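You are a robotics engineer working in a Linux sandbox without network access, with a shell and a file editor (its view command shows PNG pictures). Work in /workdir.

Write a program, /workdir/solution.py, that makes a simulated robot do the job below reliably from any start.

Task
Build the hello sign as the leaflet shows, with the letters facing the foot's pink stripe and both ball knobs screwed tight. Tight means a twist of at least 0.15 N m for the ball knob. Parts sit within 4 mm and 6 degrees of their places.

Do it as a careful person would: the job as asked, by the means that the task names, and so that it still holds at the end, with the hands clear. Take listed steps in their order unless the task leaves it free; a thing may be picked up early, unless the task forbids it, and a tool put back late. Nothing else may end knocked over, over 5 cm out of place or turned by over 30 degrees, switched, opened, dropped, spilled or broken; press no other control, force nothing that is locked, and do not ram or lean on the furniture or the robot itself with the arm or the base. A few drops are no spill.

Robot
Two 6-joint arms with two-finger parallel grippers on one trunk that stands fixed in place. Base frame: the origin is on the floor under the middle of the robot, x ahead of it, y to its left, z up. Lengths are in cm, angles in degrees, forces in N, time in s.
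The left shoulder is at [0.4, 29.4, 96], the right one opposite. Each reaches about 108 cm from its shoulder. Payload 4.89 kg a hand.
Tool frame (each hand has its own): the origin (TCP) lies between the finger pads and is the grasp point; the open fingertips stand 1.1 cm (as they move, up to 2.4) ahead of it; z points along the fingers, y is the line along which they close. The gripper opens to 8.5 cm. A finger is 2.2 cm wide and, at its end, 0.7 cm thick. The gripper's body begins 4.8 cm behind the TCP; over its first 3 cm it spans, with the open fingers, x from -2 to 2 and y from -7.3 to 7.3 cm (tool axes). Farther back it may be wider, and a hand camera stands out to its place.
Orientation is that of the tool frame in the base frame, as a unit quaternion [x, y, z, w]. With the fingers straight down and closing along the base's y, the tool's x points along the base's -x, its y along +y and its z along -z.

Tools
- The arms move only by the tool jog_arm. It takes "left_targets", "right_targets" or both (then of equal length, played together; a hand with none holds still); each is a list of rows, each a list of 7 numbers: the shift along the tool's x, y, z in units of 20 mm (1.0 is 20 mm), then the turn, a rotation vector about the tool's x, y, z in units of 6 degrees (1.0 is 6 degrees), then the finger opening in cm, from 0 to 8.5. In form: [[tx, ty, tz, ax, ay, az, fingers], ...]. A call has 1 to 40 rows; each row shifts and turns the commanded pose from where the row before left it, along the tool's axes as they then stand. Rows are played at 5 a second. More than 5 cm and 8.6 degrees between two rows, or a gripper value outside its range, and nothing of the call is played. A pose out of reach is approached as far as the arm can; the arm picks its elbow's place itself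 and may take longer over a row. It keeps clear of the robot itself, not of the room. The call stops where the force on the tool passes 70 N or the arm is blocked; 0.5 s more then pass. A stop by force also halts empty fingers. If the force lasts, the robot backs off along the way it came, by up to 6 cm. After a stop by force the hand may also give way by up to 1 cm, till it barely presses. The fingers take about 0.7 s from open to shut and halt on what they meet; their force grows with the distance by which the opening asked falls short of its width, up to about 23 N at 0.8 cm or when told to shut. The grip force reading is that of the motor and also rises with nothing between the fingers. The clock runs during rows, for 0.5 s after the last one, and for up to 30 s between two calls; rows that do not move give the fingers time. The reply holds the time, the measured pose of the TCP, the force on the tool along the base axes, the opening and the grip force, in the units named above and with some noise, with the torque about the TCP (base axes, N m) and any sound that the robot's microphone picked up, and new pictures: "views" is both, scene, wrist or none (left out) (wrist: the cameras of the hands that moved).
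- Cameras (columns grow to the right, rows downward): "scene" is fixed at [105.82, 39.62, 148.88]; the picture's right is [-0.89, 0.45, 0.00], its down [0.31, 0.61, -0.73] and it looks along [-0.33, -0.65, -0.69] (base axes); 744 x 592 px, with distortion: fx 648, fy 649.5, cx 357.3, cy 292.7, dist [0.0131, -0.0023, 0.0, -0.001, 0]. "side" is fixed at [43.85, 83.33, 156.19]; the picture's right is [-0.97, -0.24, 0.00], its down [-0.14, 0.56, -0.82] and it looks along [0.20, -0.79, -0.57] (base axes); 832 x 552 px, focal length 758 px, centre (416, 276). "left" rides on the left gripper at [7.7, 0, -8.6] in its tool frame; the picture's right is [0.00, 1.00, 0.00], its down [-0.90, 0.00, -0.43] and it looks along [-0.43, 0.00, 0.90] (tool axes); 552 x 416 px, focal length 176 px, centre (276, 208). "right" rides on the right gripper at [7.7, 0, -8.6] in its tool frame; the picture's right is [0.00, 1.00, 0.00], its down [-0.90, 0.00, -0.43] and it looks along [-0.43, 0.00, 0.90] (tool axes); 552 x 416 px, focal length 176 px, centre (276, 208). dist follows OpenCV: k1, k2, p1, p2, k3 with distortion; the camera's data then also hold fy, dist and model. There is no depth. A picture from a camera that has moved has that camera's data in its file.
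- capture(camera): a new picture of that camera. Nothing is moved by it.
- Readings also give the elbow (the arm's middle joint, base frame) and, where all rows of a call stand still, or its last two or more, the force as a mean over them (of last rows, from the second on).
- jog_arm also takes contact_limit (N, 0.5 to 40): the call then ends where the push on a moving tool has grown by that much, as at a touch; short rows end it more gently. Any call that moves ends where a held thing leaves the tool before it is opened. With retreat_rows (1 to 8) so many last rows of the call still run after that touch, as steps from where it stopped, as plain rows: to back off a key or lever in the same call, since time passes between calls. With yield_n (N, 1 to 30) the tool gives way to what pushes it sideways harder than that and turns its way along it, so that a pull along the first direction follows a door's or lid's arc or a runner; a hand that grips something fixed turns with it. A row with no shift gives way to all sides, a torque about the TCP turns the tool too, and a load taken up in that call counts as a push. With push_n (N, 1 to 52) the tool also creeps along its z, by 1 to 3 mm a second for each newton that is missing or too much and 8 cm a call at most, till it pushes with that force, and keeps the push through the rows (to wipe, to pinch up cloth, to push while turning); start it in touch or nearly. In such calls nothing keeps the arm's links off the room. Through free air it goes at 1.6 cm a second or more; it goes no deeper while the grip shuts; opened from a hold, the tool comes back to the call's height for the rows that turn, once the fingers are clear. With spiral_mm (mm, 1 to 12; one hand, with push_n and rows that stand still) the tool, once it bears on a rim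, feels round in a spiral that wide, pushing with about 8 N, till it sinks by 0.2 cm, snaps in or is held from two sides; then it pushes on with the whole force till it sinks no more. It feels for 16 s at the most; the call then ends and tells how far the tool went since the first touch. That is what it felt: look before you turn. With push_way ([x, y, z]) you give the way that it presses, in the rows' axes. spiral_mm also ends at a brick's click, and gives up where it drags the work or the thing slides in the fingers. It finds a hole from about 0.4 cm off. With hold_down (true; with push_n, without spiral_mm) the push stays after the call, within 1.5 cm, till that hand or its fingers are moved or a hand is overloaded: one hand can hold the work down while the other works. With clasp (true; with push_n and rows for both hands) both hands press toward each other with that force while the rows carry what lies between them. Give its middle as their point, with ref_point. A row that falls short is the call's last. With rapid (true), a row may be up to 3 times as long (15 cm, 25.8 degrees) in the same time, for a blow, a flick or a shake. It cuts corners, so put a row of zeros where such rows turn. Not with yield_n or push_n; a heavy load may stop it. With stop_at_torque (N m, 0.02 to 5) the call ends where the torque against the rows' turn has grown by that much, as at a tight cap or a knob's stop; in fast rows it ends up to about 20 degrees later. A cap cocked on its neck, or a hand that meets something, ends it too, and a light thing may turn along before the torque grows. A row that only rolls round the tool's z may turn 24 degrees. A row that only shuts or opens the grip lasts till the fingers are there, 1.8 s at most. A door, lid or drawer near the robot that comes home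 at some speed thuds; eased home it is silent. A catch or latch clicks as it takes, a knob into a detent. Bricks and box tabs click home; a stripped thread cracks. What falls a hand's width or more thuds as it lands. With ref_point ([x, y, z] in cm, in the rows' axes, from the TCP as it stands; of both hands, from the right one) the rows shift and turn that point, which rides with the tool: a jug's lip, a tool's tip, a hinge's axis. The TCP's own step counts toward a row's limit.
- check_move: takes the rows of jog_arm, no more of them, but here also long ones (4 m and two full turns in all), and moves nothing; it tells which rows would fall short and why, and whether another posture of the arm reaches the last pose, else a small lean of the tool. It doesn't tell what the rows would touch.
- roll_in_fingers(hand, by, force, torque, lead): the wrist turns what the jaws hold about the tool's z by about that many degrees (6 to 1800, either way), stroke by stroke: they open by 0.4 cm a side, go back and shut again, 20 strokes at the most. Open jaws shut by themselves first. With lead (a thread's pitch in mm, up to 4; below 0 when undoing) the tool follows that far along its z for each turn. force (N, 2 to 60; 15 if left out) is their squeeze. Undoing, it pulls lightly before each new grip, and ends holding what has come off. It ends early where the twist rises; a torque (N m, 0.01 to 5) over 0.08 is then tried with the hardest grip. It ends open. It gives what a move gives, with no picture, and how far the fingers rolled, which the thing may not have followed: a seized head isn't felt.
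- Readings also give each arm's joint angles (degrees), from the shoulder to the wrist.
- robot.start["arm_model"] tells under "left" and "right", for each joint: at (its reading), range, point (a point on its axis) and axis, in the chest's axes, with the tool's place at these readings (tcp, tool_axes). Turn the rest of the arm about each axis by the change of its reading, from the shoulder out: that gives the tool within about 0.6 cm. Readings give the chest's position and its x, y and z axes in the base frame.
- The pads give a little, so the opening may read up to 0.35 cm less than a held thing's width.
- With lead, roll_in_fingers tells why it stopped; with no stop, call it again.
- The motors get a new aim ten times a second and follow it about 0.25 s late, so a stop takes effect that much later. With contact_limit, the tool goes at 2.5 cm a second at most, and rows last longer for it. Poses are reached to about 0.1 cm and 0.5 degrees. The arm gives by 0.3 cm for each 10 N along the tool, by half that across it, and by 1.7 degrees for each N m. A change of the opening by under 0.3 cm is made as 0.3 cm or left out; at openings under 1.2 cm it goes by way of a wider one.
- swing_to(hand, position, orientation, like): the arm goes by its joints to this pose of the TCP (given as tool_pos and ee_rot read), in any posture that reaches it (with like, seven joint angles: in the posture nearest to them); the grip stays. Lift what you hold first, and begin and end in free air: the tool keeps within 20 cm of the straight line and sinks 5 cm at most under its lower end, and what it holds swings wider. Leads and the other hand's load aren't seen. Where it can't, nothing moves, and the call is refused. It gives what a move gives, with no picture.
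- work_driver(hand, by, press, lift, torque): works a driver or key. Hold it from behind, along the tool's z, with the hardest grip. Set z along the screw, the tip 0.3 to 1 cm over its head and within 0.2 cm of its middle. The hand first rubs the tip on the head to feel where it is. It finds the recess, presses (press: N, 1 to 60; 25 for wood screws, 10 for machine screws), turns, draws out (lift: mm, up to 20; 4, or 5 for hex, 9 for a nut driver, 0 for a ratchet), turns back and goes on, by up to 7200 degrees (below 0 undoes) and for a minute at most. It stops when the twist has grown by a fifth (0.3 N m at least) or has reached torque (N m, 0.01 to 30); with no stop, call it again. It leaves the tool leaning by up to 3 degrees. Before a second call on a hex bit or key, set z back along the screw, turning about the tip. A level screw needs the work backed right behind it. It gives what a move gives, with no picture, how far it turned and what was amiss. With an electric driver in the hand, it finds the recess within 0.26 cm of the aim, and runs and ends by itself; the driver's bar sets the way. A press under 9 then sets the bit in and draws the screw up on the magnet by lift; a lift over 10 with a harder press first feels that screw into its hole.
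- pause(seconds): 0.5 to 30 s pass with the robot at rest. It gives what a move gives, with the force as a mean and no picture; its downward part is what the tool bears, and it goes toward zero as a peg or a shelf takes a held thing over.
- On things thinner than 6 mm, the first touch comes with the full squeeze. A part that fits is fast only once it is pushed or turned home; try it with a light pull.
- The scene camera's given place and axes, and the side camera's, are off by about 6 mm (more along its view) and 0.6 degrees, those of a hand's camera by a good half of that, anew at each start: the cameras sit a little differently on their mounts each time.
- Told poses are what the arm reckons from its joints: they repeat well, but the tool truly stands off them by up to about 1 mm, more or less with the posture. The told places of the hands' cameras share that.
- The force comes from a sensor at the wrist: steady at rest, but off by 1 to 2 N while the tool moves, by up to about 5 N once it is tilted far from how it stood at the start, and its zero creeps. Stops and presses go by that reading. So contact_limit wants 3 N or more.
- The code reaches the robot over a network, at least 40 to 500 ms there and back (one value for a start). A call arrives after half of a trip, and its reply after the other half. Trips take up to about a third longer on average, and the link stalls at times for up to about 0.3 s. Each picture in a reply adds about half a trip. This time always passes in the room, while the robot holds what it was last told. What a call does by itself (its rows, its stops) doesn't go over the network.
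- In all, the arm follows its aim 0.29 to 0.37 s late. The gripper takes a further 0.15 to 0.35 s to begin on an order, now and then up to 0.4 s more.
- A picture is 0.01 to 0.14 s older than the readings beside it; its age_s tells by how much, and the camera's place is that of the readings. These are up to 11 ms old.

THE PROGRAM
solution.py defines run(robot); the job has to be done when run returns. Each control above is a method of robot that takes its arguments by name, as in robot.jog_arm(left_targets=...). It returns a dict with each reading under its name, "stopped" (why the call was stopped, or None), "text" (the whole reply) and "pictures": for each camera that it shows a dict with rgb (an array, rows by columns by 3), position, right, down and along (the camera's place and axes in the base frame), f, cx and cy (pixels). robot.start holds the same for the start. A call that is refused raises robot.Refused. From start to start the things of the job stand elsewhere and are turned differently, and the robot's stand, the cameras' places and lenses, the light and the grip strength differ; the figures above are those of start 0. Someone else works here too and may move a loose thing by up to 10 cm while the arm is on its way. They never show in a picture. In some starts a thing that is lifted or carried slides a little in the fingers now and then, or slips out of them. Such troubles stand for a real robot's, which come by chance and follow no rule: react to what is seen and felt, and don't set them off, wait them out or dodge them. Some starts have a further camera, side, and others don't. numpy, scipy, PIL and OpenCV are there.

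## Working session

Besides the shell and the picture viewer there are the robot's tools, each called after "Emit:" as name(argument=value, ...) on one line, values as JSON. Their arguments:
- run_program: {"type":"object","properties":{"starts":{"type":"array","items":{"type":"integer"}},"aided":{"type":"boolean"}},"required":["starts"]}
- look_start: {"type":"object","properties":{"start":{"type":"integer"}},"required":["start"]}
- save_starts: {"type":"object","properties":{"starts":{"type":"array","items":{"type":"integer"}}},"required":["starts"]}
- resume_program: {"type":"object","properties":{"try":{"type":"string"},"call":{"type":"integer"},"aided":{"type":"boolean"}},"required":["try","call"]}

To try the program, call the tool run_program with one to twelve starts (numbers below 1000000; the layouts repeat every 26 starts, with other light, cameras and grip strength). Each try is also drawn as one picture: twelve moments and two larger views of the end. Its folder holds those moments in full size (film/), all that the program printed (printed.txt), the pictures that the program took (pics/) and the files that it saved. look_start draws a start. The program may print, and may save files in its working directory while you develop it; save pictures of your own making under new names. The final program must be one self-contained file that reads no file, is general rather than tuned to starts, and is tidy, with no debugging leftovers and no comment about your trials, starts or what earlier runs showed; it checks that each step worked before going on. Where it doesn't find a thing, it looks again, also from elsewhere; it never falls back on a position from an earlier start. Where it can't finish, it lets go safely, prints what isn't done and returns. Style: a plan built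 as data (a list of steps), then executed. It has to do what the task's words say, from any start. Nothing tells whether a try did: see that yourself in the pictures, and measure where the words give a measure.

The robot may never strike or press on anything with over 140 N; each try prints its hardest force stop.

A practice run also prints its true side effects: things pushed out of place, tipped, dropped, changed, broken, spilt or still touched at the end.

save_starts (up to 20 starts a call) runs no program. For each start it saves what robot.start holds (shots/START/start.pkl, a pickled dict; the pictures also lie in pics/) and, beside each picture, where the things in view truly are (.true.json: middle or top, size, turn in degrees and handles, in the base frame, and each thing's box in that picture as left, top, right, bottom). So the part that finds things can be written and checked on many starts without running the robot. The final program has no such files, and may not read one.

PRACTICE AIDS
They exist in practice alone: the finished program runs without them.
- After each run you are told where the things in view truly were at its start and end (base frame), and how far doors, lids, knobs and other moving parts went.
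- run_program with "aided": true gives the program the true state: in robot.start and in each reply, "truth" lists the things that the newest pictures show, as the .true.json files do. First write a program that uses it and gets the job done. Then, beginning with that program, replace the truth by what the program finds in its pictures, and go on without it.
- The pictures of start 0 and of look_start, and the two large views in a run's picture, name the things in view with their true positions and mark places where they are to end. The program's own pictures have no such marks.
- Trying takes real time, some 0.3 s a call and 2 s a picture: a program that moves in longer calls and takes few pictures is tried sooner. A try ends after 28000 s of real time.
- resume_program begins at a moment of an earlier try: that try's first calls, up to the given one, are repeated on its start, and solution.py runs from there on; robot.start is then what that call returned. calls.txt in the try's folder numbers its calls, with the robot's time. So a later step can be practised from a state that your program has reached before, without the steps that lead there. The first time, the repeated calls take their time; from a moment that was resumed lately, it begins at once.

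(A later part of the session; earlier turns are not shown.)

Emit:
run_program(starts=[26,27,28,29,30,31,32,33,34,35,36,37], aided=true)

```text
start 26: the program ran to its end; ended at 47 s after 31 calls; force stops 0; side effects: none; picture: runs/010_start26/film.png
truly, at the start (base frame, cm): sign foot middle [81.0, -16.6, 76.0], turned 12.0 degrees; grooved post middle [94.7, -9.1, 75.2], turned 179.0 degrees; grooved post middle [95.5, -41.9, 75.2], turned 0.0 degrees; letter tile middle [64.5, -18.0, 75.9], turned 99.0 degrees; letter tile middle [67.3, -27.7, 75.9], turned 105.0 degrees; letter tile middle [91.1, -3.5, 75.9], turned 89.0 degrees; letter tile middle [80.2, -28.1, 75.9], turned -84.0 degrees; letter tile middle [74.1, 12.6, 75.9], turned 170.0 degrees; top rail middle [86.7, -31.2, 74.6], turned 79.0 degrees; heart topper middle [68.5, -52.1, 78.3], turned -82.0 degrees; wooden tulip middle [67.9, -46.5, 82.3], turned -82.0 degrees; wooden tulip middle [66.3, -35.6, 79.8], turned -82.0 degrees; wooden tulip middle [67.0, -41.1, 81.1], turned -82.0 degrees; ball knob middle [78.0, -48.2, 75.3], turned 141.0 degrees; ball knob middle [76.3, -39.8, 75.3], turned -51.0 degrees; tulip block middle [67.4, -44.0, 75.6], turned -82.0 degrees
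truly, at the end (base frame, cm): sign foot middle [81.0, -16.6, 76.0], turned 12.0 degrees; grooved post middle [94.7, -9.1, 75.2], turned 179.0 degrees; grooved post middle [95.5, -41.9, 75.2], turned 0.0 degrees; letter tile middle [64.5, -18.0, 75.9], turned 99.0 degrees; letter tile middle [67.3, -27.7, 75.9], turned 105.0 degrees; letter tile middle [91.1, -3.5, 75.9], turned 89.0 degrees; letter tile middle [80.2, -28.1, 75.9], turned -84.0 degrees; letter tile middle [74.1, 12.6, 75.9], turned 170.0 degrees; top rail middle [86.7, -31.2, 74.6], turned 79.0 degrees; heart topper middle [68.5, -52.1, 78.3], turned -82.0 degrees; wooden tulip middle [67.9, -46.5, 82.3], turned -82.0 degrees; wooden tulip middle [66.3, -35.6, 79.8], turned -82.0 degrees; wooden tulip middle [67.0, -41.1, 81.1], turned -82.0 degrees; ball knob middle [78.0, -48.2, 75.3], turned 141.0 degrees; ball knob middle [76.3, -39.8, 75.3], turned -51.0 degrees; tile holder middle [77.5, -4.0, 75.1], turned -90.0 degrees

start 27: the program ran to its end; ended at 41 s after 32 calls; force stops 0; side effects: none; picture: runs/010_start27/film.png
truly, at the start (base frame, cm): sign foot middle [82.0, -26.8, 76.0], turned -89.0 degrees; grooved post middle [93.6, -7.2, 75.2], turned 179.0 degrees; grooved post middle [95.1, -42.2, 75.2], turned 0.0 degrees; letter tile middle [86.0, 7.0, 75.9], turned -125.0 degrees; letter tile middle [64.0, 1.1, 74.7], turned 89.0 degrees; letter tile middle [102.1, -8.6, 75.9], turned -142.0 degrees; letter tile middle [71.5, -34.0, 75.9], turned -35.0 degrees; letter tile middle [73.2, -13.5, 75.9], turned 112.0 degrees; top rail middle [86.3, -51.9, 74.6], turned -160.0 degrees; heart topper middle [74.7, -57.8, 78.3], turned -81.0 degrees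; wooden tulip middle [73.9, -52.2, 82.3], turned -81.0 degrees; wooden tulip middle [72.0, -41.3, 79.8], turned -81.0 degrees; wooden tulip middle [72.9, -46.9, 81.1], turned -81.0 degrees; ball knob middle [68.8, -20.9, 75.3], turned 158.0 degrees; ball knob middle [90.8, -36.9, 75.3], turned 27.0 degrees; tile holder middle [77.5, -4.0, 75.1], turned -90.0 degrees
truly, at the end (base frame, cm): sign foot middle [82.0, -26.8, 76.0], turned -89.0 degrees; grooved post middle [93.6, -7.2, 75.2], turned 179.0 degrees; grooved post middle [95.1, -42.2, 75.2], turned 0.0 degrees; letter tile middle [86.0, 7.0, 75.9], turned -125.0 degrees; letter tile middle [64.0, 1.1, 74.7], turned 89.0 degrees; letter tile middle [102.1, -8.6, 75.9], turned -142.0 degrees; letter tile middle [71.5, -34.0, 75.9], turned -35.0 degrees; letter tile middle [73.2, -13.5, 75.9], turned 112.0 degrees; top rail middle [86.3, -51.9, 74.6], turned -160.0 degrees; heart topper middle [74.7, -57.8, 78.3], turned -81.0 degrees; wooden tulip middle [73.9, -52.2, 82.3], turned -81.0 degrees; wooden tulip middle [72.0, -41.3, 79.8], turned -81.0 degrees; wooden tulip middle [72.9, -46.9, 81.1], turned -81.0 degrees; ball knob middle [68.8, -20.9, 75.3], turned 158.0 degrees; ball knob middle [90.8, -36.9, 75.3], turned 27.0 degrees; tile holder middle [77.5, -4.0, 75.1], turned -90.0 degrees

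start 28: the program ran to its end; ended at 39 s after 31 calls; force stops 0; side effects: none; picture: runs/010_start28/film.png
truly, at the start (base frame, cm): sign foot middle [78.8, -30.1, 76.0], turned 56.0 degrees; grooved post middle [92.6, -10.8, 75.2], turned -180.0 degrees; grooved post middle [91.4, -39.4, 75.2], turned -4.0 degrees; letter tile middle [74.0, -8.4, 76.8], turned -63.0 degrees; letter tile middle [79.0, 0.3, 75.9], turned 73.0 degrees; letter tile middle [85.0, -2.5, 75.9], turned -109.0 degrees; letter tile middle [58.9, -3.1, 75.9], turned 69.0 degrees; letter tile middle [65.2, -23.4, 75.9], turned 46.0 degrees; top rail middle [74.0, -63.3, 74.6], turned 159.0 degrees; heart topper middle [64.0, -58.7, 78.3], turned -90.0 degrees; wooden tulip middle [64.2, -53.0, 82.3], turned -90.0 degrees; wooden tulip middle [64.0, -42.0, 79.8], turned -90.0 degrees; wooden tulip middle [64.0, -47.6, 81.1], turned -90.0 degrees; ball knob middle [57.9, -63.8, 75.2], turned 114.0 degrees; ball knob middle [79.6, -55.4, 75.3], turned 56.0 degrees; tulip block middle [64.0, -50.5, 75.6], turned -90.0 degrees
truly, at the end (base frame, cm): sign foot middle [78.8, -30.1, 76.0], turned 56.0 degrees; grooved post middle [92.6, -10.8, 75.2], turned -180.0 degrees; grooved post middle [91.4, -39.4, 75.2], turned -4.0 degrees; letter tile middle [74.0, -8.4, 76.8], turned -63.0 degrees; letter tile middle [79.0, 0.3, 75.9], turned 73.0 degrees; letter tile middle [85.0, -2.5, 75.9], turned -109.0 degrees; letter tile middle [58.9, -3.1, 75.9], turned 69.0 degrees; letter tile middle [65.2, -23.4, 75.9], turned 46.0 degrees; top rail middle [74.0, -63.3, 74.6], turned 159.0 degrees; heart topper middle [64.0, -58.7, 78.3], turned -90.0 degrees;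 wooden tulip middle [64.2, -53.0, 82.3], turned -90.0 degrees; wooden tulip middle [64.0, -42.0, 79.8], turned -90.0 degrees; wooden tulip middle [64.0, -47.6, 81.1], turned -90.0 degrees; ball knob middle [57.9, -63.8, 75.2], turned 114.0 degrees; ball knob middle [79.6, -55.4, 75.3], turned 56.0 degrees; tile holder middle [72.2, -13.4, 75.1], turned -91.0 degrees

start 29: the program ran to its end; ended at 39 s after 30 calls; force stops 0; side effects: none; picture: runs/010_start29/film.png
truly, at the start (base frame, cm): sign foot middle [74.8, -33.6, 76.0], turned -102.0 degrees; grooved post middle [89.6, -18.6, 75.2], turned 177.0 degrees; grooved post middle [90.6, -51.2, 75.2], turned -6.0 degrees; letter tile middle [84.5, -38.4, 75.9], turned -101.0 degrees; letter tile middle [74.8, 6.2, 75.9], turned 24.0 degrees; letter tile middle [98.9, -11.7, 75.9], turned 101.0 degrees; letter tile middle [66.0, -23.1, 75.9], turned -99.0 degrees; letter tile middle [77.3, -17.1, 75.9], turned -176.0 degrees; top rail middle [57.6, -41.4, 74.6], turned 93.0 degrees; heart topper middle [64.0, -58.7, 78.3], turned -90.0 degrees; wooden tulip middle [64.2, -53.0, 82.3], turned -90.0 degrees; wooden tulip middle [64.0, -42.0, 79.8], turned -90.0 degrees; wooden tulip middle [64.0, -47.6, 81.1], turned -90.0 degrees; ball knob middle [60.0, -24.4, 75.3], turned 146.0 degrees; ball knob middle [72.3, -53.0, 75.3], turned 148.0 degrees; beadable pen middle [64.3, 40.9, 75.8], turned -1.0 degrees
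truly, at the end (base frame, cm): sign foot middle [74.8, -33.6, 76.0], turned -102.0 degrees; grooved post middle [89.6, -18.6, 75.2], turned 177.0 degrees; grooved post middle [90.6, -51.2, 75.2], turned -6.0 degrees; letter tile middle [84.5, -38.4, 75.9], turned -101.0 degrees; letter tile middle [74.8, 6.2, 75.9], turned 24.0 degrees; letter tile middle [98.9, -11.7, 75.9], turned 101.0 degrees; letter tile middle [66.0, -23.1, 75.9], turned -99.0 degrees; letter tile middle [77.3, -17.1, 75.9], turned -176.0 degrees; top rail middle [57.6, -41.4, 74.6], turned 93.0 degrees; heart topper middle [64.0, -58.7, 78.3], turned -90.0 degrees; wooden tulip middle [64.2, -53.0, 82.3], turned -90.0 degrees; wooden tulip middle [64.0, -42.0, 79.8], turned -90.0 degrees; wooden tulip middle [64.0, -47.6, 81.1], turned -90.0 degrees; ball knob middle [60.0, -24.4, 75.3], turned 146.0 degrees; ball knob middle [72.3, -53.0, 75.3], turned 148.0 degrees; tile holder middle [72.5, -9.0, 75.1], turned -90.0 degrees

start 30: the program ran to its end; ended at 49 s after 33 calls; force stops 0; side effects: none; picture: runs/010_start30/film.png
truly, at the start (base frame, cm): sign foot middle [88.7, -15.9, 76.0], turned -74.0 degrees; grooved post middle [101.4, -2.7, 75.2], turned 179.0 degrees; grooved post middle [100.1, -41.1, 75.2], turned 1.0 degrees; letter tile middle [67.3, -10.5, 75.9], turned 96.0 degrees; letter tile middle [70.0, 9.7, 75.9], turned -83.0 degrees; letter tile middle [92.3, 10.3, 75.9], turned -99.0 degrees; letter tile middle [68.2, 0.0, 75.9], turned 94.0 degrees; letter tile middle [75.8, -17.3, 75.9], turned 2.0 degrees; top rail middle [92.2, -38.1, 74.6], turned 79.0 degrees; heart topper middle [72.8, -53.2, 78.3], turned -84.0 degrees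; wooden tulip middle [72.3, -47.5, 82.3], turned -84.0 degrees; wooden tulip middle [71.0, -36.6, 79.8], turned -84.0 degrees; wooden tulip middle [71.6, -42.2, 81.1], turned -84.0 degrees; ball knob middle [91.6, -49.7, 75.3], turned -106.0 degrees; ball knob middle [84.0, -31.4, 75.3], turned -149.0 degrees; hexagon bead middle [76.5, 30.2, 76.3], turned -90.0 degrees
truly, at the end (base frame, cm): sign foot middle [88.7, -15.9, 76.0], turned -74.0 degrees; grooved post middle [101.4, -2.7, 75.2], turned 179.0 degrees; grooved post middle [100.1, -41.1, 75.2], turned 1.0 degrees; letter tile middle [67.3, -10.5, 75.9], turned 96.0 degrees; letter tile middle [70.0, 9.7, 75.9], turned -83.0 degrees; letter tile middle [92.3, 10.3, 75.9], turned -99.0 degrees; letter tile middle [68.2, 0.0, 75.9], turned 94.0 degrees; letter tile middle [75.8, -17.3, 75.9], turned 2.0 degrees; top rail middle [92.2, -38.1, 74.6], turned 79.0 degrees; heart topper middle [72.8, -53.2, 78.3], turned -84.0 degrees; wooden tulip middle [72.3, -47.5, 82.3], turned -84.0 degrees; wooden tulip middle [71.0, -36.6, 79.8], turned -84.0 degrees; wooden tulip middle [71.6, -42.2, 81.1], turned -84.0 degrees; ball knob middle [91.6, -49.7, 75.3], turned -106.0 degrees; ball knob middle [84.0, -31.4, 75.3], turned -149.0 degrees; tile holder middle [82.5, 1.0, 75.1], turned -90.0 degrees

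start 31: the program ran to its end; ended at 39 s after 32 calls; force stops 0; side effects: none; picture: runs/010_start31/film.png
truly, at the start (base frame, cm): sign foot middle [64.7, 43.5, 76.0], turned -45.0 degrees; grooved post middle [61.3, 66.5, 75.2], turned -137.0 degrees; grooved post middle [85.6, 42.7, 75.2], turned 44.0 degrees; letter tile middle [49.1, 33.4, 75.9], turned 167.0 degrees; letter tile middle [37.1, 67.6, 75.9], turned -85.0 degrees; letter tile middle [50.4, 45.6, 75.9], turned 177.0 degrees; letter tile middle [56.6, 37.8, 75.9], turned 10.0 degrees; letter tile middle [65.7, 30.9, 75.9], turned 120.0 degrees; top rail middle [79.6, 31.9, 74.6], turned 77.0 degrees; heart topper middle [74.2, 12.2, 78.3], turned -46.0 degrees; wooden tulip middle [70.4, 16.4, 82.3], turned -46.0 degrees; wooden tulip middle [62.6, 24.2, 79.8], turned -46.0 degrees; wooden tulip middle [66.5, 20.1, 81.1], turned -46.0 degrees; ball knob middle [72.6, 53.6, 75.3], turned -51.0 degrees; ball knob middle [82.5, 13.7, 75.3], turned 137.0 degrees; tile holder middle [47.0, 55.5, 75.1], turned -45.0 degrees
truly, at the end (base frame, cm): sign foot middle [64.7, 43.5, 76.0], turned -45.0 degrees; grooved post middle [61.3, 66.5, 75.2], turned -137.0 degrees; grooved post middle [85.6, 42.7, 75.2], turned 44.0 degrees; letter tile middle [49.1, 33.4, 75.9], turned 167.0 degrees; letter tile middle [37.1, 67.6, 75.9], turned -85.0 degrees; letter tile middle [50.4, 45.6, 75.9], turned 177.0 degrees; letter tile middle [56.6, 37.8, 75.9], turned 10.0 degrees; letter tile middle [65.7, 30.9, 75.9], turned 120.0 degrees; top rail middle [79.6, 31.9, 74.6], turned 77.0 degrees; heart topper middle [74.2, 12.2, 78.3], turned -46.0 degrees; wooden tulip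 middle [70.4, 16.4, 82.3], turned -46.0 degrees; wooden tulip middle [62.6, 24.2, 79.8], turned -46.0 degrees; wooden tulip middle [66.5, 20.1, 81.1], turned -46.0 degrees; ball knob middle [72.6, 53.6, 75.3], turned -51.0 degrees; ball knob middle [82.5, 13.7, 75.3], turned 137.0 degrees; tile holder middle [47.0, 55.5, 75.1], turned -45.0 degrees

start 32: the program ran to its end; ended at 47 s after 32 calls; force stops 0; side effects: none; picture: runs/010_start32/film.png
truly, at the start (base frame, cm): sign foot middle [78.8, -24.6, 76.0], turned -77.0 degrees; grooved post middle [90.1, -2.9, 75.2], turned 178.0 degrees; grooved post middle [92.5, -37.3, 75.2], turned 6.0 degrees; letter tile middle [101.0, -0.6, 75.9], turned -29.0 degrees; letter tile middle [62.8, -14.1, 75.9], turned -142.0 degrees; letter tile middle [98.1, -13.5, 75.9], turned -7.0 degrees; letter tile middle [85.2, -7.9, 75.9], turned -102.0 degrees; letter tile middle [67.1, -25.2, 75.9], turned 116.0 degrees; top rail middle [74.5, -52.0, 74.6], turned 142.0 degrees; heart topper middle [64.0, -53.7, 78.3], turned -90.0 degrees; wooden tulip middle [64.2, -48.0, 82.3], turned -90.0 degrees; wooden tulip middle [64.0, -37.0, 79.8], turned -90.0 degrees; wooden tulip middle [64.0, -42.6, 81.1], turned -90.0 degrees; ball knob middle [58.3, -42.9, 75.3], turned 3.0 degrees; ball knob middle [79.4, -39.0, 75.3], turned 21.0 degrees; hexagon bead middle [66.5, 25.2, 76.3], turned -90.0 degrees
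truly, at the end (base frame, cm): sign foot middle [78.8, -24.6, 76.0], turned -77.0 degrees; grooved post middle [90.1, -2.9, 75.2], turned 178.0 degrees; grooved post middle [92.5, -37.3, 75.2], turned 6.0 degrees; letter tile middle [101.0, -0.6, 75.9], turned -29.0 degrees; letter tile middle [62.8, -14.1, 75.9], turned -142.0 degrees; letter tile middle [98.1, -13.5, 75.9], turned -7.0 degrees; letter tile middle [85.2, -7.9, 75.9], turned -102.0 degrees; letter tile middle [67.1, -25.2, 75.9], turned 116.0 degrees; top rail middle [74.5, -52.0, 74.6], turned 142.0 degrees; heart topper middle [64.0, -53.7, 78.3], turned -90.0 degrees; wooden tulip middle [64.2, -48.0, 82.3], turned -90.0 degrees; wooden tulip middle [64.0, -37.0, 79.8], turned -90.0 degrees; wooden tulip middle [64.0, -42.6, 81.1], turned -90.0 degrees; ball knob middle [58.3, -42.9, 75.3], turned 3.0 degrees; ball knob middle [79.4, -39.0, 75.3], turned 21.0 degrees; tile holder middle [72.5, -4.0, 75.1], turned -90.0 degrees

start 33: the program ran to its end; ended at 41 s after 33 calls; force stops 0; side effects: none; picture: runs/010_start33/film.png
truly, at the start (base frame, cm): sign foot middle [88.9, -27.8, 76.0], turned 92.0 degrees; grooved post middle [97.4, -19.8, 75.2], turned -174.0 degrees; grooved post middle [99.6, -48.8, 75.2], turned -2.0 degrees; letter tile middle [70.8, 4.5, 75.9], turned 55.0 degrees; letter tile middle [76.1, -29.7, 75.9], turned 47.0 degrees; letter tile middle [69.9, -14.5, 75.9], turned 175.0 degrees; letter tile middle [76.7, -20.9, 75.9], turned -106.0 degrees; letter tile middle [84.4, 0.6, 75.9], turned 147.0 degrees; top rail middle [90.1, -48.5, 74.6], turned 52.0 degrees; heart topper middle [73.7, -59.5, 78.3], turned -81.0 degrees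; wooden tulip middle [73.0, -53.9, 82.3], turned -81.0 degrees; wooden tulip middle [71.0, -43.0, 79.8], turned -81.0 degrees; wooden tulip middle [71.9, -48.6, 81.1], turned -81.0 degrees; ball knob middle [85.5, -61.8, 75.3], turned 30.0 degrees; ball knob middle [92.8, -57.4, 75.3], turned 176.0 degrees; tulip block middle [72.4, -51.4, 75.6], turned -81.0 degrees
truly, at the end (base frame, cm): sign foot middle [88.9, -27.8, 76.0], turned 92.0 degrees; grooved post middle [97.4, -19.8, 75.2], turned -174.0 degrees; grooved post middle [99.6, -48.8, 75.2], turned -2.0 degrees; letter tile middle [70.8, 4.5, 75.9], turned 55.0 degrees; letter tile middle [76.1, -29.7, 75.9], turned 47.0 degrees; letter tile middle [69.9, -14.5, 75.9], turned 175.0 degrees; letter tile middle [76.7, -20.9, 75.9], turned -106.0 degrees; letter tile middle [84.4, 0.6, 75.9], turned 147.0 degrees; top rail middle [90.1, -48.5, 74.6], turned 52.0 degrees; heart topper middle [73.7, -59.5, 78.3], turned -81.0 degrees; wooden tulip middle [73.0, -53.9, 82.3], turned -81.0 degrees; wooden tulip middle [71.0, -43.0, 79.8], turned -81.0 degrees; wooden tulip middle [71.9, -48.6, 81.1], turned -81.0 degrees; ball knob middle [85.5, -61.8, 75.3], turned 30.0 degrees; ball knob middle [92.8, -57.4, 75.3], turned 176.0 degrees; tile holder middle [82.5, -9.0, 75.1], turned -90.0 degrees

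start 34: the program ran to its end; ended at 38 s after 33 calls; force stops 0; side effects: none; picture: runs/010_start34/film.png
truly, at the start (base frame, cm): sign foot middle [79.6, -13.5, 76.0], turned 177.0 degrees; grooved post middle [100.5, -3.2, 75.2], turned 180.0 degrees; grooved post middle [96.6, -31.5, 75.2], turned -9.0 degrees; letter tile middle [75.0, -28.2, 75.9], turned -150.0 degrees; letter tile middle [89.6, 11.1, 75.9], turned 142.0 degrees; letter tile middle [93.8, -5.1, 75.9], turned -153.0 degrees; letter tile middle [68.5, 0.9, 74.7], turned 103.0 degrees; letter tile middle [105.9, -7.4, 75.9], turned 98.0 degrees; top rail middle [92.4, -53.6, 74.6], turned -1.0 degrees; heart topper middle [75.5, -53.1, 78.3], turned -87.0 degrees; wooden tulip middle [75.4, -47.4, 82.3], turned -87.0 degrees; wooden tulip middle [74.7, -36.4, 79.8], turned -87.0 degrees; wooden tulip middle [74.9, -42.0, 81.1], turned -87.0 degrees; ball knob middle [67.0, -37.8, 75.3], turned 171.0 degrees; ball knob middle [87.2, -39.4, 75.3], turned 157.0 degrees; hexagon bead middle [76.5, 30.2, 76.3], turned -90.0 degrees
truly, at the end (base frame, cm): sign foot middle [79.6, -13.5, 76.0], turned 177.0 degrees; grooved post middle [100.5, -3.2, 75.2], turned 180.0 degrees; grooved post middle [96.6, -31.5, 75.2], turned -9.0 degrees; letter tile middle [75.0, -28.2, 75.9], turned -150.0 degrees; letter tile middle [89.6, 11.1, 75.9], turned 142.0 degrees; letter tile middle [93.8, -5.1, 75.9], turned -153.0 degrees; letter tile middle [68.5, 0.9, 74.7], turned 103.0 degrees; letter tile middle [105.9, -7.4, 75.9], turned 98.0 degrees; top rail middle [92.4, -53.6, 74.6], turned -1.0 degrees; heart topper middle [75.5, -53.1, 78.3], turned -87.0 degrees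; wooden tulip middle [75.4, -47.4, 82.3], turned -87.0 degrees; wooden tulip middle [74.7, -36.4, 79.8], turned -87.0 degrees; wooden tulip middle [74.9, -42.0, 81.1], turned -87.0 degrees; ball knob middle [67.0, -37.8, 75.3], turned 171.0 degrees; ball knob middle [87.2, -39.4, 75.3], turned 157.0 degrees; tile holder middle [82.5, 1.0, 75.1], turned -90.0 degrees

start 35: the program ran to its end; ended at 45 s after 30 calls; force stops 0; side effects: none; picture: runs/010_start35/film.png
truly, at the start (base frame, cm): sign foot middle [71.7, -21.6, 76.0], turned -131.0 degrees; grooved post middle [87.6, -5.7, 75.2], turned -176.0 degrees; grooved post middle [89.8, -45.5, 75.2], turned 4.0 degrees; letter tile middle [82.9, 8.5, 75.9], turned 84.0 degrees; letter tile middle [58.8, -1.5, 75.9], turned -123.0 degrees; letter tile middle [96.4, -5.9, 75.9], turned 30.0 degrees; letter tile middle [67.8, -4.0, 76.9], turned -90.0 degrees; letter tile middle [79.8, -3.0, 76.9], turned -178.0 degrees; top rail middle [75.7, -55.7, 74.6], turned 8.0 degrees; heart topper middle [63.6, -55.4, 78.3], turned -90.0 degrees; wooden tulip middle [63.8, -49.7, 82.3], turned -90.0 degrees; wooden tulip middle [63.7, -38.7, 79.8], turned -90.0 degrees; wooden tulip middle [63.6, -44.3, 81.1], turned -90.0 degrees; ball knob middle [56.3, -47.7, 75.2], turned -13.0 degrees; ball knob middle [73.9, -36.4, 75.3], turned 151.0 degrees; tulip block middle [63.7, -47.2, 75.6], turned -90.0 degrees
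truly, at the end (base frame, cm): sign foot middle [71.7, -21.6, 76.0], turned -131.0 degrees; grooved post middle [87.6, -5.7, 75.2], turned -176.0 degrees; grooved post middle [89.8, -45.5, 75.2], turned 4.0 degrees; letter tile middle [82.9, 8.5, 75.9], turned 84.0 degrees; letter tile middle [58.8, -1.5, 75.9], turned -123.0 degrees; letter tile middle [96.4, -5.9, 75.9], turned 30.0 degrees; letter tile middle [67.8, -4.0, 76.9], turned -90.0 degrees; letter tile middle [79.8, -3.0, 76.9], turned -178.0 degrees; top rail middle [75.7, -55.7, 74.6], turned 8.0 degrees; heart topper middle [63.6, -55.4, 78.3], turned -90.0 degrees; wooden tulip middle [63.8, -49.7, 82.3], turned -90.0 degrees; wooden tulip middle [63.7, -38.7, 79.8], turned -90.0 degrees; wooden tulip middle [63.6, -44.3, 81.1], turned -90.0 degrees; ball knob middle [56.3, -47.7, 75.2], turned -13.0 degrees; ball knob middle [73.9, -36.4, 75.3], turned 151.0 degrees; tile holder middle [72.5, -4.0, 75.1], turned -90.0 degrees

start 36: the program ran to its end; ended at 41 s after 31 calls; force stops 0; side effects: none; picture: runs/010_start36/film.png
truly, at the start (base frame, cm): sign foot middle [85.1, -32.5, 76.0], turned -89.0 degrees; grooved post middle [103.1, -10.2, 75.2], turned 176.0 degrees; grooved post middle [102.0, -39.4, 75.2], turned 9.0 degrees; letter tile middle [95.7, -7.8, 74.7], turned -104.0 degrees; letter tile middle [70.3, -19.4, 75.9], turned -77.0 degrees; letter tile middle [93.5, -19.2, 75.9], turned -170.0 degrees; letter tile middle [90.9, 9.0, 75.9], turned -158.0 degrees; letter tile middle [77.0, -20.0, 75.9], turned -96.0 degrees; top rail middle [94.4, -43.4, 74.6], turned 93.0 degrees; heart topper middle [70.1, -55.2, 78.3], turned -89.0 degrees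; wooden tulip middle [70.2, -49.5, 82.3], turned -89.0 degrees; wooden tulip middle [69.7, -38.5, 79.8], turned -89.0 degrees; wooden tulip middle [69.8, -44.1, 81.1], turned -89.0 degrees; ball knob middle [85.6, -60.1, 75.3], turned -157.0 degrees; ball knob middle [80.0, -49.7, 75.3], turned -55.0 degrees; tulip block middle [69.9, -47.0, 75.6], turned -89.0 degrees
truly, at the end (base frame, cm): sign foot middle [85.1, -32.5, 76.0], turned -89.0 degrees; grooved post middle [103.1, -10.2, 75.2], turned 176.0 degrees; grooved post middle [102.0, -39.4, 75.2], turned 9.0 degrees; letter tile middle [95.7, -7.8, 74.7], turned -104.0 degrees; letter tile middle [70.3, -19.4, 75.9], turned -77.0 degrees; letter tile middle [93.5, -19.2, 75.9], turned -170.0 degrees; letter tile middle [90.9, 9.0, 75.9], turned -158.0 degrees; letter tile middle [77.0, -20.0, 75.9], turned -96.0 degrees; top rail middle [94.4, -43.4, 74.6], turned 93.0 degrees; heart topper middle [70.1, -55.2, 78.3], turned -89.0 degrees; wooden tulip middle [70.2, -49.5, 82.3], turned -89.0 degrees; wooden tulip middle [69.7, -38.5, 79.8], turned -89.0 degrees; wooden tulip middle [69.8, -44.1, 81.1], turned -89.0 degrees; ball knob middle [85.6, -60.1, 75.3], turned -157.0 degrees; ball knob middle [80.0, -49.7, 75.3], turned -55.0 degrees; tile holder middle [82.5, -4.0, 75.1], turned -90.0 degrees

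start 37: the program ran to its end; ended at 37 s after 31 calls; force stops 0; side effects: none; picture: runs/010_start37/film.png
truly, at the start (base frame, cm): sign foot middle [76.5, -30.0, 76.0], turned -90.0 degrees; grooved post middle [92.3, -13.1, 75.2], turned -178.0 degrees; grooved post middle [90.3, -50.1, 75.2], turned -4.0 degrees; letter tile middle [63.1, -20.0, 75.9], turned -60.0 degrees; letter tile middle [66.2, -31.6, 75.9], turned 135.0 degrees; letter tile middle [77.4, -16.8, 75.9], turned -179.0 degrees; letter tile middle [59.3, -29.7, 75.9], turned -77.0 degrees; letter tile middle [82.8, -7.5, 76.9], turned -116.0 degrees; top rail middle [75.7, -52.1, 74.6], turned 16.0 degrees; heart topper middle [64.8, -57.0, 78.3], turned -77.0 degrees; wooden tulip middle [63.7, -51.4, 82.3], turned -77.0 degrees; wooden tulip middle [60.9, -40.8, 79.8], turned -77.0 degrees; wooden tulip middle [62.2, -46.3, 81.1], turned -77.0 degrees; ball knob middle [85.0, -37.9, 75.3], turned -52.0 degrees; ball knob middle [89.7, -30.2, 75.3], turned 42.0 degrees; tulip block middle [62.9, -49.0, 75.6], turned -77.0 degrees
truly, at the end (base frame, cm): sign foot middle [76.5, -30.0, 76.0], turned -90.0 degrees; grooved post middle [92.3, -13.1, 75.2], turned -178.0 degrees; grooved post middle [90.3, -50.1, 75.2], turned -4.0 degrees; letter tile middle [63.1, -20.0, 75.9], turned -60.0 degrees; letter tile middle [66.2, -31.6, 75.9], turned 135.0 degrees; letter tile middle [77.4, -16.8, 75.9], turned -179.0 degrees; letter tile middle [59.3, -29.7, 75.9], turned -77.0 degrees; letter tile middle [82.8, -7.5, 76.9], turned -116.0 degrees; top rail middle [75.7, -52.1, 74.6], turned 16.0 degrees; heart topper middle [64.8, -57.0, 78.3], turned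 -77.0 degrees; wooden tulip middle [63.7, -51.4, 82.3], turned -77.0 degrees; wooden tulip middle [60.9, -40.8, 79.8], turned -77.0 degrees; wooden tulip middle [62.2, -46.3, 81.1], turned -77.0 degrees; ball knob middle [85.0, -37.9, 75.3], turned -52.0 degrees; ball knob middle [89.7, -30.2, 75.3], turned 42.0 degrees; tile holder middle [75.0, -6.2, 75.1], turned -86.0 degrees
```

```bash
cd /workdir; ls; ls dev runs; cat dev/a_geom.py dev/b_arm.py
```

```text
dev
k0.py
pics
runs
sh.py
shots
solution.py
start0
t1.py
t2.py
tr.py
v
dev:
a_geom.py
b_arm.py
x1.py
x2.py
x3.py
x4.py
x5.py
x6.py
x_base.py

runs:
003_start14
004_start0
005_start0
006_start0
007_start0
008_start0
010_start26
010_start27
010_start28
010_start29
010_start30
010_start31
010_start32
010_start33
010_start34
010_start35
010_start36
010_start37
"""Builds the HELLO sign.

Lengths are in cm and angles in degrees. A pose is a 4 x 4 matrix in the base frame.
"""
import itertools
from dataclasses import dataclass, field

import cv2
import numpy as np
from scipy.spatial.transform import Rotation


# ---------------------------------------------------------------- geometry

X, Y, Z = np.eye(3)


def unit(v):
    v = np.asarray(v, float)
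    return v / np.maximum(np.linalg.norm(v, axis=-1, keepdims=True), 1e-12)


def pose(place=(0, 0, 0), axes=None):
    place = np.asarray(place, float)
    axes = np.eye(3) if axes is None else np.asarray(axes, float)
    out = np.zeros(np.broadcast_shapes(place.shape[:-1], axes.shape[:-2]) + (4, 4))
    out[..., :3, :3], out[..., :3, 3], out[..., 3, 3] = axes, place, 1
    return out


def shift(x=0.0, y=0.0, z=0.0):
    return pose(np.stack(np.broadcast_arrays(x, y, z), -1))


def turn(axis, degrees):
    vectors = np.radians(np.asarray(degrees, float))[..., None] * unit(axis)
    axes = Rotation.from_rotvec(vectors.reshape(-1, 3)).as_matrix()
    return pose(axes=axes.reshape(vectors.shape + (3,)))


def aimed(place, z, y):
    """The pose at a place whose z is as given and whose y is as near as can be to the one given."""
    z = unit(z)
    x = unit(np.cross(y, z))
    return pose(place, np.stack(np.broadcast_arrays(x, np.cross(z, x), z), -1))


def inverse(frame):
    axes = np.swapaxes(frame[..., :3, :3], -1, -2)
    return pose(-(axes @ frame[..., :3, 3:])[..., 0], axes)


def carry(frame, points):
    return np.asarray(points, float) @ np.swapaxes(frame[..., :3, :3], -1, -2) + frame[..., None, :3, 3]


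def twisted(frame, twist):
    """The frame shifted and turned along its own axes by six numbers (cm, radians)."""
    return frame @ pose(twist[:3], Rotation.from_rotvec(twist[3:]).as_matrix())


def twist_between(a, b):
    step = inverse(a) @ b
    return np.r_[step[:3, 3], Rotation.from_matrix(step[:3, :3]).as_rotvec()]


def apart(a, b):
    """Distance (cm) and angle (degrees) between two poses."""
    twist = twist_between(a, b)
    return np.linalg.norm(twist[:3]), np.degrees(np.linalg.norm(twist[3:]))


def between(a, b, count):
    """Poses along the straight way from a (left out) to b."""
    share = np.arange(1, count + 1)[:, None] / count
    twist = twist_between(a, b)
    return a @ pose(share * twist[:3], Rotation.from_rotvec(share * twist[3:]).as_matrix())


def heading(direction):
    return np.degrees(np.arctan2(direction[1], direction[0]))


@dataclass
class Boxes:
    """Oriented boxes: their poses and half sizes."""
    frames: np.ndarray
    halves: np.ndarray

    @staticmethod
    def spanning(*spans):
        """Upright boxes, each given as (x0, x1, y0, y1, z0, z1)."""
        spans = np.array(spans, float).reshape(-1, 3, 2)
        return Boxes(pose(spans.mean(2)), np.abs(spans[..., 1] - spans[..., 0]) / 2)

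    @staticmethod
    def joined(groups):
        groups = [Boxes.spanning(), *groups]
        return Boxes(np.concatenate([g.frames for g in groups]), np.concatenate([g.halves for g in groups]))

    def at(self, frame):
        return Boxes(frame @ self.frames, self.halves)

    def grown(self, by):
        return Boxes(self.frames, np.maximum(self.halves + by, 1e-3))

    def only(self, which):
        return Boxes(self.frames[which], self.halves[which])

    def corners(self):
        signs = np.array(list(itertools.product((-1, 1), repeat=3)))
        return carry(self.frames, self.halves[:, None] * signs).reshape(-1, 3)

    def local(self, points):
        axes = self.frames[:, :3, :3]
        offsets = np.einsum("kij,ki->kj", axes, self.frames[:, :3, 3])
        flat = points.reshape(-1, 3) @ axes.transpose(1, 0, 2).reshape(3, -1)
        return flat.reshape(points.shape[:-1] + offsets.shape) - offsets

    def distances(self, points):
        """Distance from each point to each box; 0 inside."""
        beyond = np.maximum(np.abs(self.local(points)) - self.halves, 0)
        return np.sqrt(np.einsum("...i,...i->...", beyond, beyond))

    def hide(self, eye, points):
        """Which points have a box between them and the eye."""
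        start = self.local(eye)
        way = self.local(points) - start
        way = np.where(np.abs(way) < 1e-9, 1e-9, way)
        middle, spread = -start / way, self.halves / np.abs(way)
        enter, leave = (middle - spread).max(-1), (middle + spread).min(-1)
        return ((enter < leave) & (enter < 1) & (leave > 0)).any(-1)


def separation(frames_a, halves_a, frames_b, halves_b):
    """The widest gap between paired boxes along any separating axis; negative where they overlap."""
    back = np.swapaxes(frames_a[:, :3, :3], 1, 2)
    axes = back @ frames_b[:, :3, :3]
    offset = (back @ (frames_b[:, :3, 3:] - frames_a[:, :3, 3:]))[..., 0]
    size = np.abs(axes)
    gap_a = np.abs(offset) - halves_a - np.einsum("nij,nj->ni", size, halves_b)
    gap_b = np.abs(np.einsum("nij,ni->nj", axes, offset)) - halves_b - np.einsum("nij,ni->nj", size, halves_a)
    one, two = [1, 2, 0], [2, 0, 1]
    across = (np.abs(offset[:, two, None] * axes[:, one] - offset[:, one, None] * axes[:, two])
              - halves_a[:, one, None] * size[:, two] - halves_a[:, two, None] * size[:, one]
              - halves_b[:, None, one] * size[:, :, two] - halves_b[:, None, two] * size[:, :, one])
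    length = np.sqrt(np.maximum(1 - axes ** 2, 1e-12))
    gap_c = np.where(length > 0.05, across / length, -np.inf)
    return np.maximum(np.maximum(gap_a.max(1), gap_b.max(1)), gap_c.max((1, 2)))


def clearance(frames, halves, obstacles, enough):
    """For each of many sets of boxes, how far it stays from the obstacles, up to `enough`."""
    halves = np.broadcast_to(halves, frames.shape[:2] + (3,))
    result = np.full(len(frames), float(enough))
    if not frames.size or not len(obstacles.frames):
        return result
    centres, radii = frames[..., :3, 3], np.linalg.norm(halves, axis=-1)
    middle = centres.mean(1)
    extent = (np.linalg.norm(centres - middle[:, None], axis=-1) + radii).max(1)
    sets, others = np.nonzero(obstacles.distances(middle) < extent[:, None] + enough)
    for first in range(0, len(sets), 20000):
        n, k = sets[first:first + 20000], others[first:first + 20000]
        local = (centres[n] - obstacles.frames[k, None, :3, 3]) @ obstacles.frames[k, :3, :3]
        beyond = np.maximum(np.abs(local) - obstacles.halves[k, None], 0)
        pair, m = np.nonzero(np.einsum("...i,...i->...", beyond, beyond) < (radii[n] + enough) ** 2)
        n, k = n[pair], k[pair]
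        np.minimum.at(result, n, separation(frames[n, m], halves[n, m], obstacles.frames[k], obstacles.halves[k]))
    return result


# ---------------------------------------------------------------- the robot's build

UPPER_ARM, FOREARM, WRIST_ASIDE, WRIST_ON, HAND_LENGTH = 42.5, 39.2, 13.4, 10.0, 24.2
JOINT_LOW = np.array([-165, -90, 7, -60, 18, -171.0])
JOINT_HIGH = np.array([165, 105, 158, 268, 162, 171.0])
TOOL_AT_ZERO = pose(axes=[[-1, 0, 0], [0, 0, 1], [0, 1, 0]])
CAMERA_IN_TOOL = aimed((7.7, 0, -8.6), (-0.43, 0, 0.903), (-0.903, 0, -0.43))
WIDEST = 8.5


class Linkage:
    """One arm's kinematics, elbow up and wrist outward. The left arm is the right one's mirror image."""

    def __init__(self, side, start):
        self.side = side
        self.base = np.add(start["chest position"], start["arm_model"][side]["point"][0])
        hand = 1 if side == "right" else -1
        self.mirror = pose(self.base, np.diag([1, hand, 1]))
        self.unmirror = np.diag([1.0, hand, 1, 1])

    def links(self, joints):
        """The frames of the turret, the elbow, the forearm's end and the wrist, and the tool's pose."""
        q = np.moveaxis(np.asarray(joints, float), -1, 0)
        turret = self.mirror @ turn(Z, q[0])
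        elbow = turret @ turn(Y, q[1]) @ shift(z=UPPER_ARM)
        end = elbow @ turn(Y, q[2]) @ shift(z=FOREARM)
        wrist = end @ turn(Y, -q[3]) @ shift(WRIST_ON, WRIST_ASIDE)
        tool = wrist @ turn(X, -q[4]) @ turn(Y, q[5]) @ TOOL_AT_ZERO @ shift(z=HAND_LENGTH) @ self.unmirror
        return turret, elbow, end, wrist, tool

    def tool(self, joints):
        return self.links(joints)[-1]

    def solve(self, tools):
        """Joint angles for tool poses, and whether each pose is within reach."""
        local = inverse(self.mirror) @ tools @ self.unmirror
        wrist = local[..., :3, 3] - HAND_LENGTH * local[..., :3, 2]
        out = np.sqrt(np.maximum(wrist[..., 0] ** 2 + wrist[..., 1] ** 2 - WRIST_ASIDE ** 2, 1e-9))
        swing = np.arctan2(wrist[..., 1], wrist[..., 0]) - np.arctan2(WRIST_ASIDE, out)
        m = turn(Z, -np.degrees(swing)) @ local @ inverse(TOOL_AT_ZERO)
        pitch = np.arctan2(-m[..., 0, 1], -m[..., 2, 1])
        bend = np.arccos(np.clip(m[..., 1, 1], -1, 1))
        roll = np.arctan2(-m[..., 1, 0], m[..., 1, 2])
        far, high = out - WRIST_ON * np.cos(pitch), wrist[..., 2] + WRIST_ON * np.sin(pitch)
        cosine = (far ** 2 + high ** 2 - UPPER_ARM ** 2 - FOREARM ** 2) / (2 * UPPER_ARM * FOREARM)
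        elbow = np.arccos(np.clip(cosine, -1, 1))
        shoulder = np.arctan2(far, high) - np.arctan2(FOREARM * np.sin(elbow), UPPER_ARM + FOREARM * np.cos(elbow))
        joints = np.degrees(np.stack([swing, shoulder, elbow, shoulder + elbow - pitch, bend, roll], -1))
        joints[..., 3] = (joints[..., 3] + 76) % 360 - 76
        return joints, ((joints >= JOINT_LOW) & (joints <= JOINT_HIGH)).all(-1)
```

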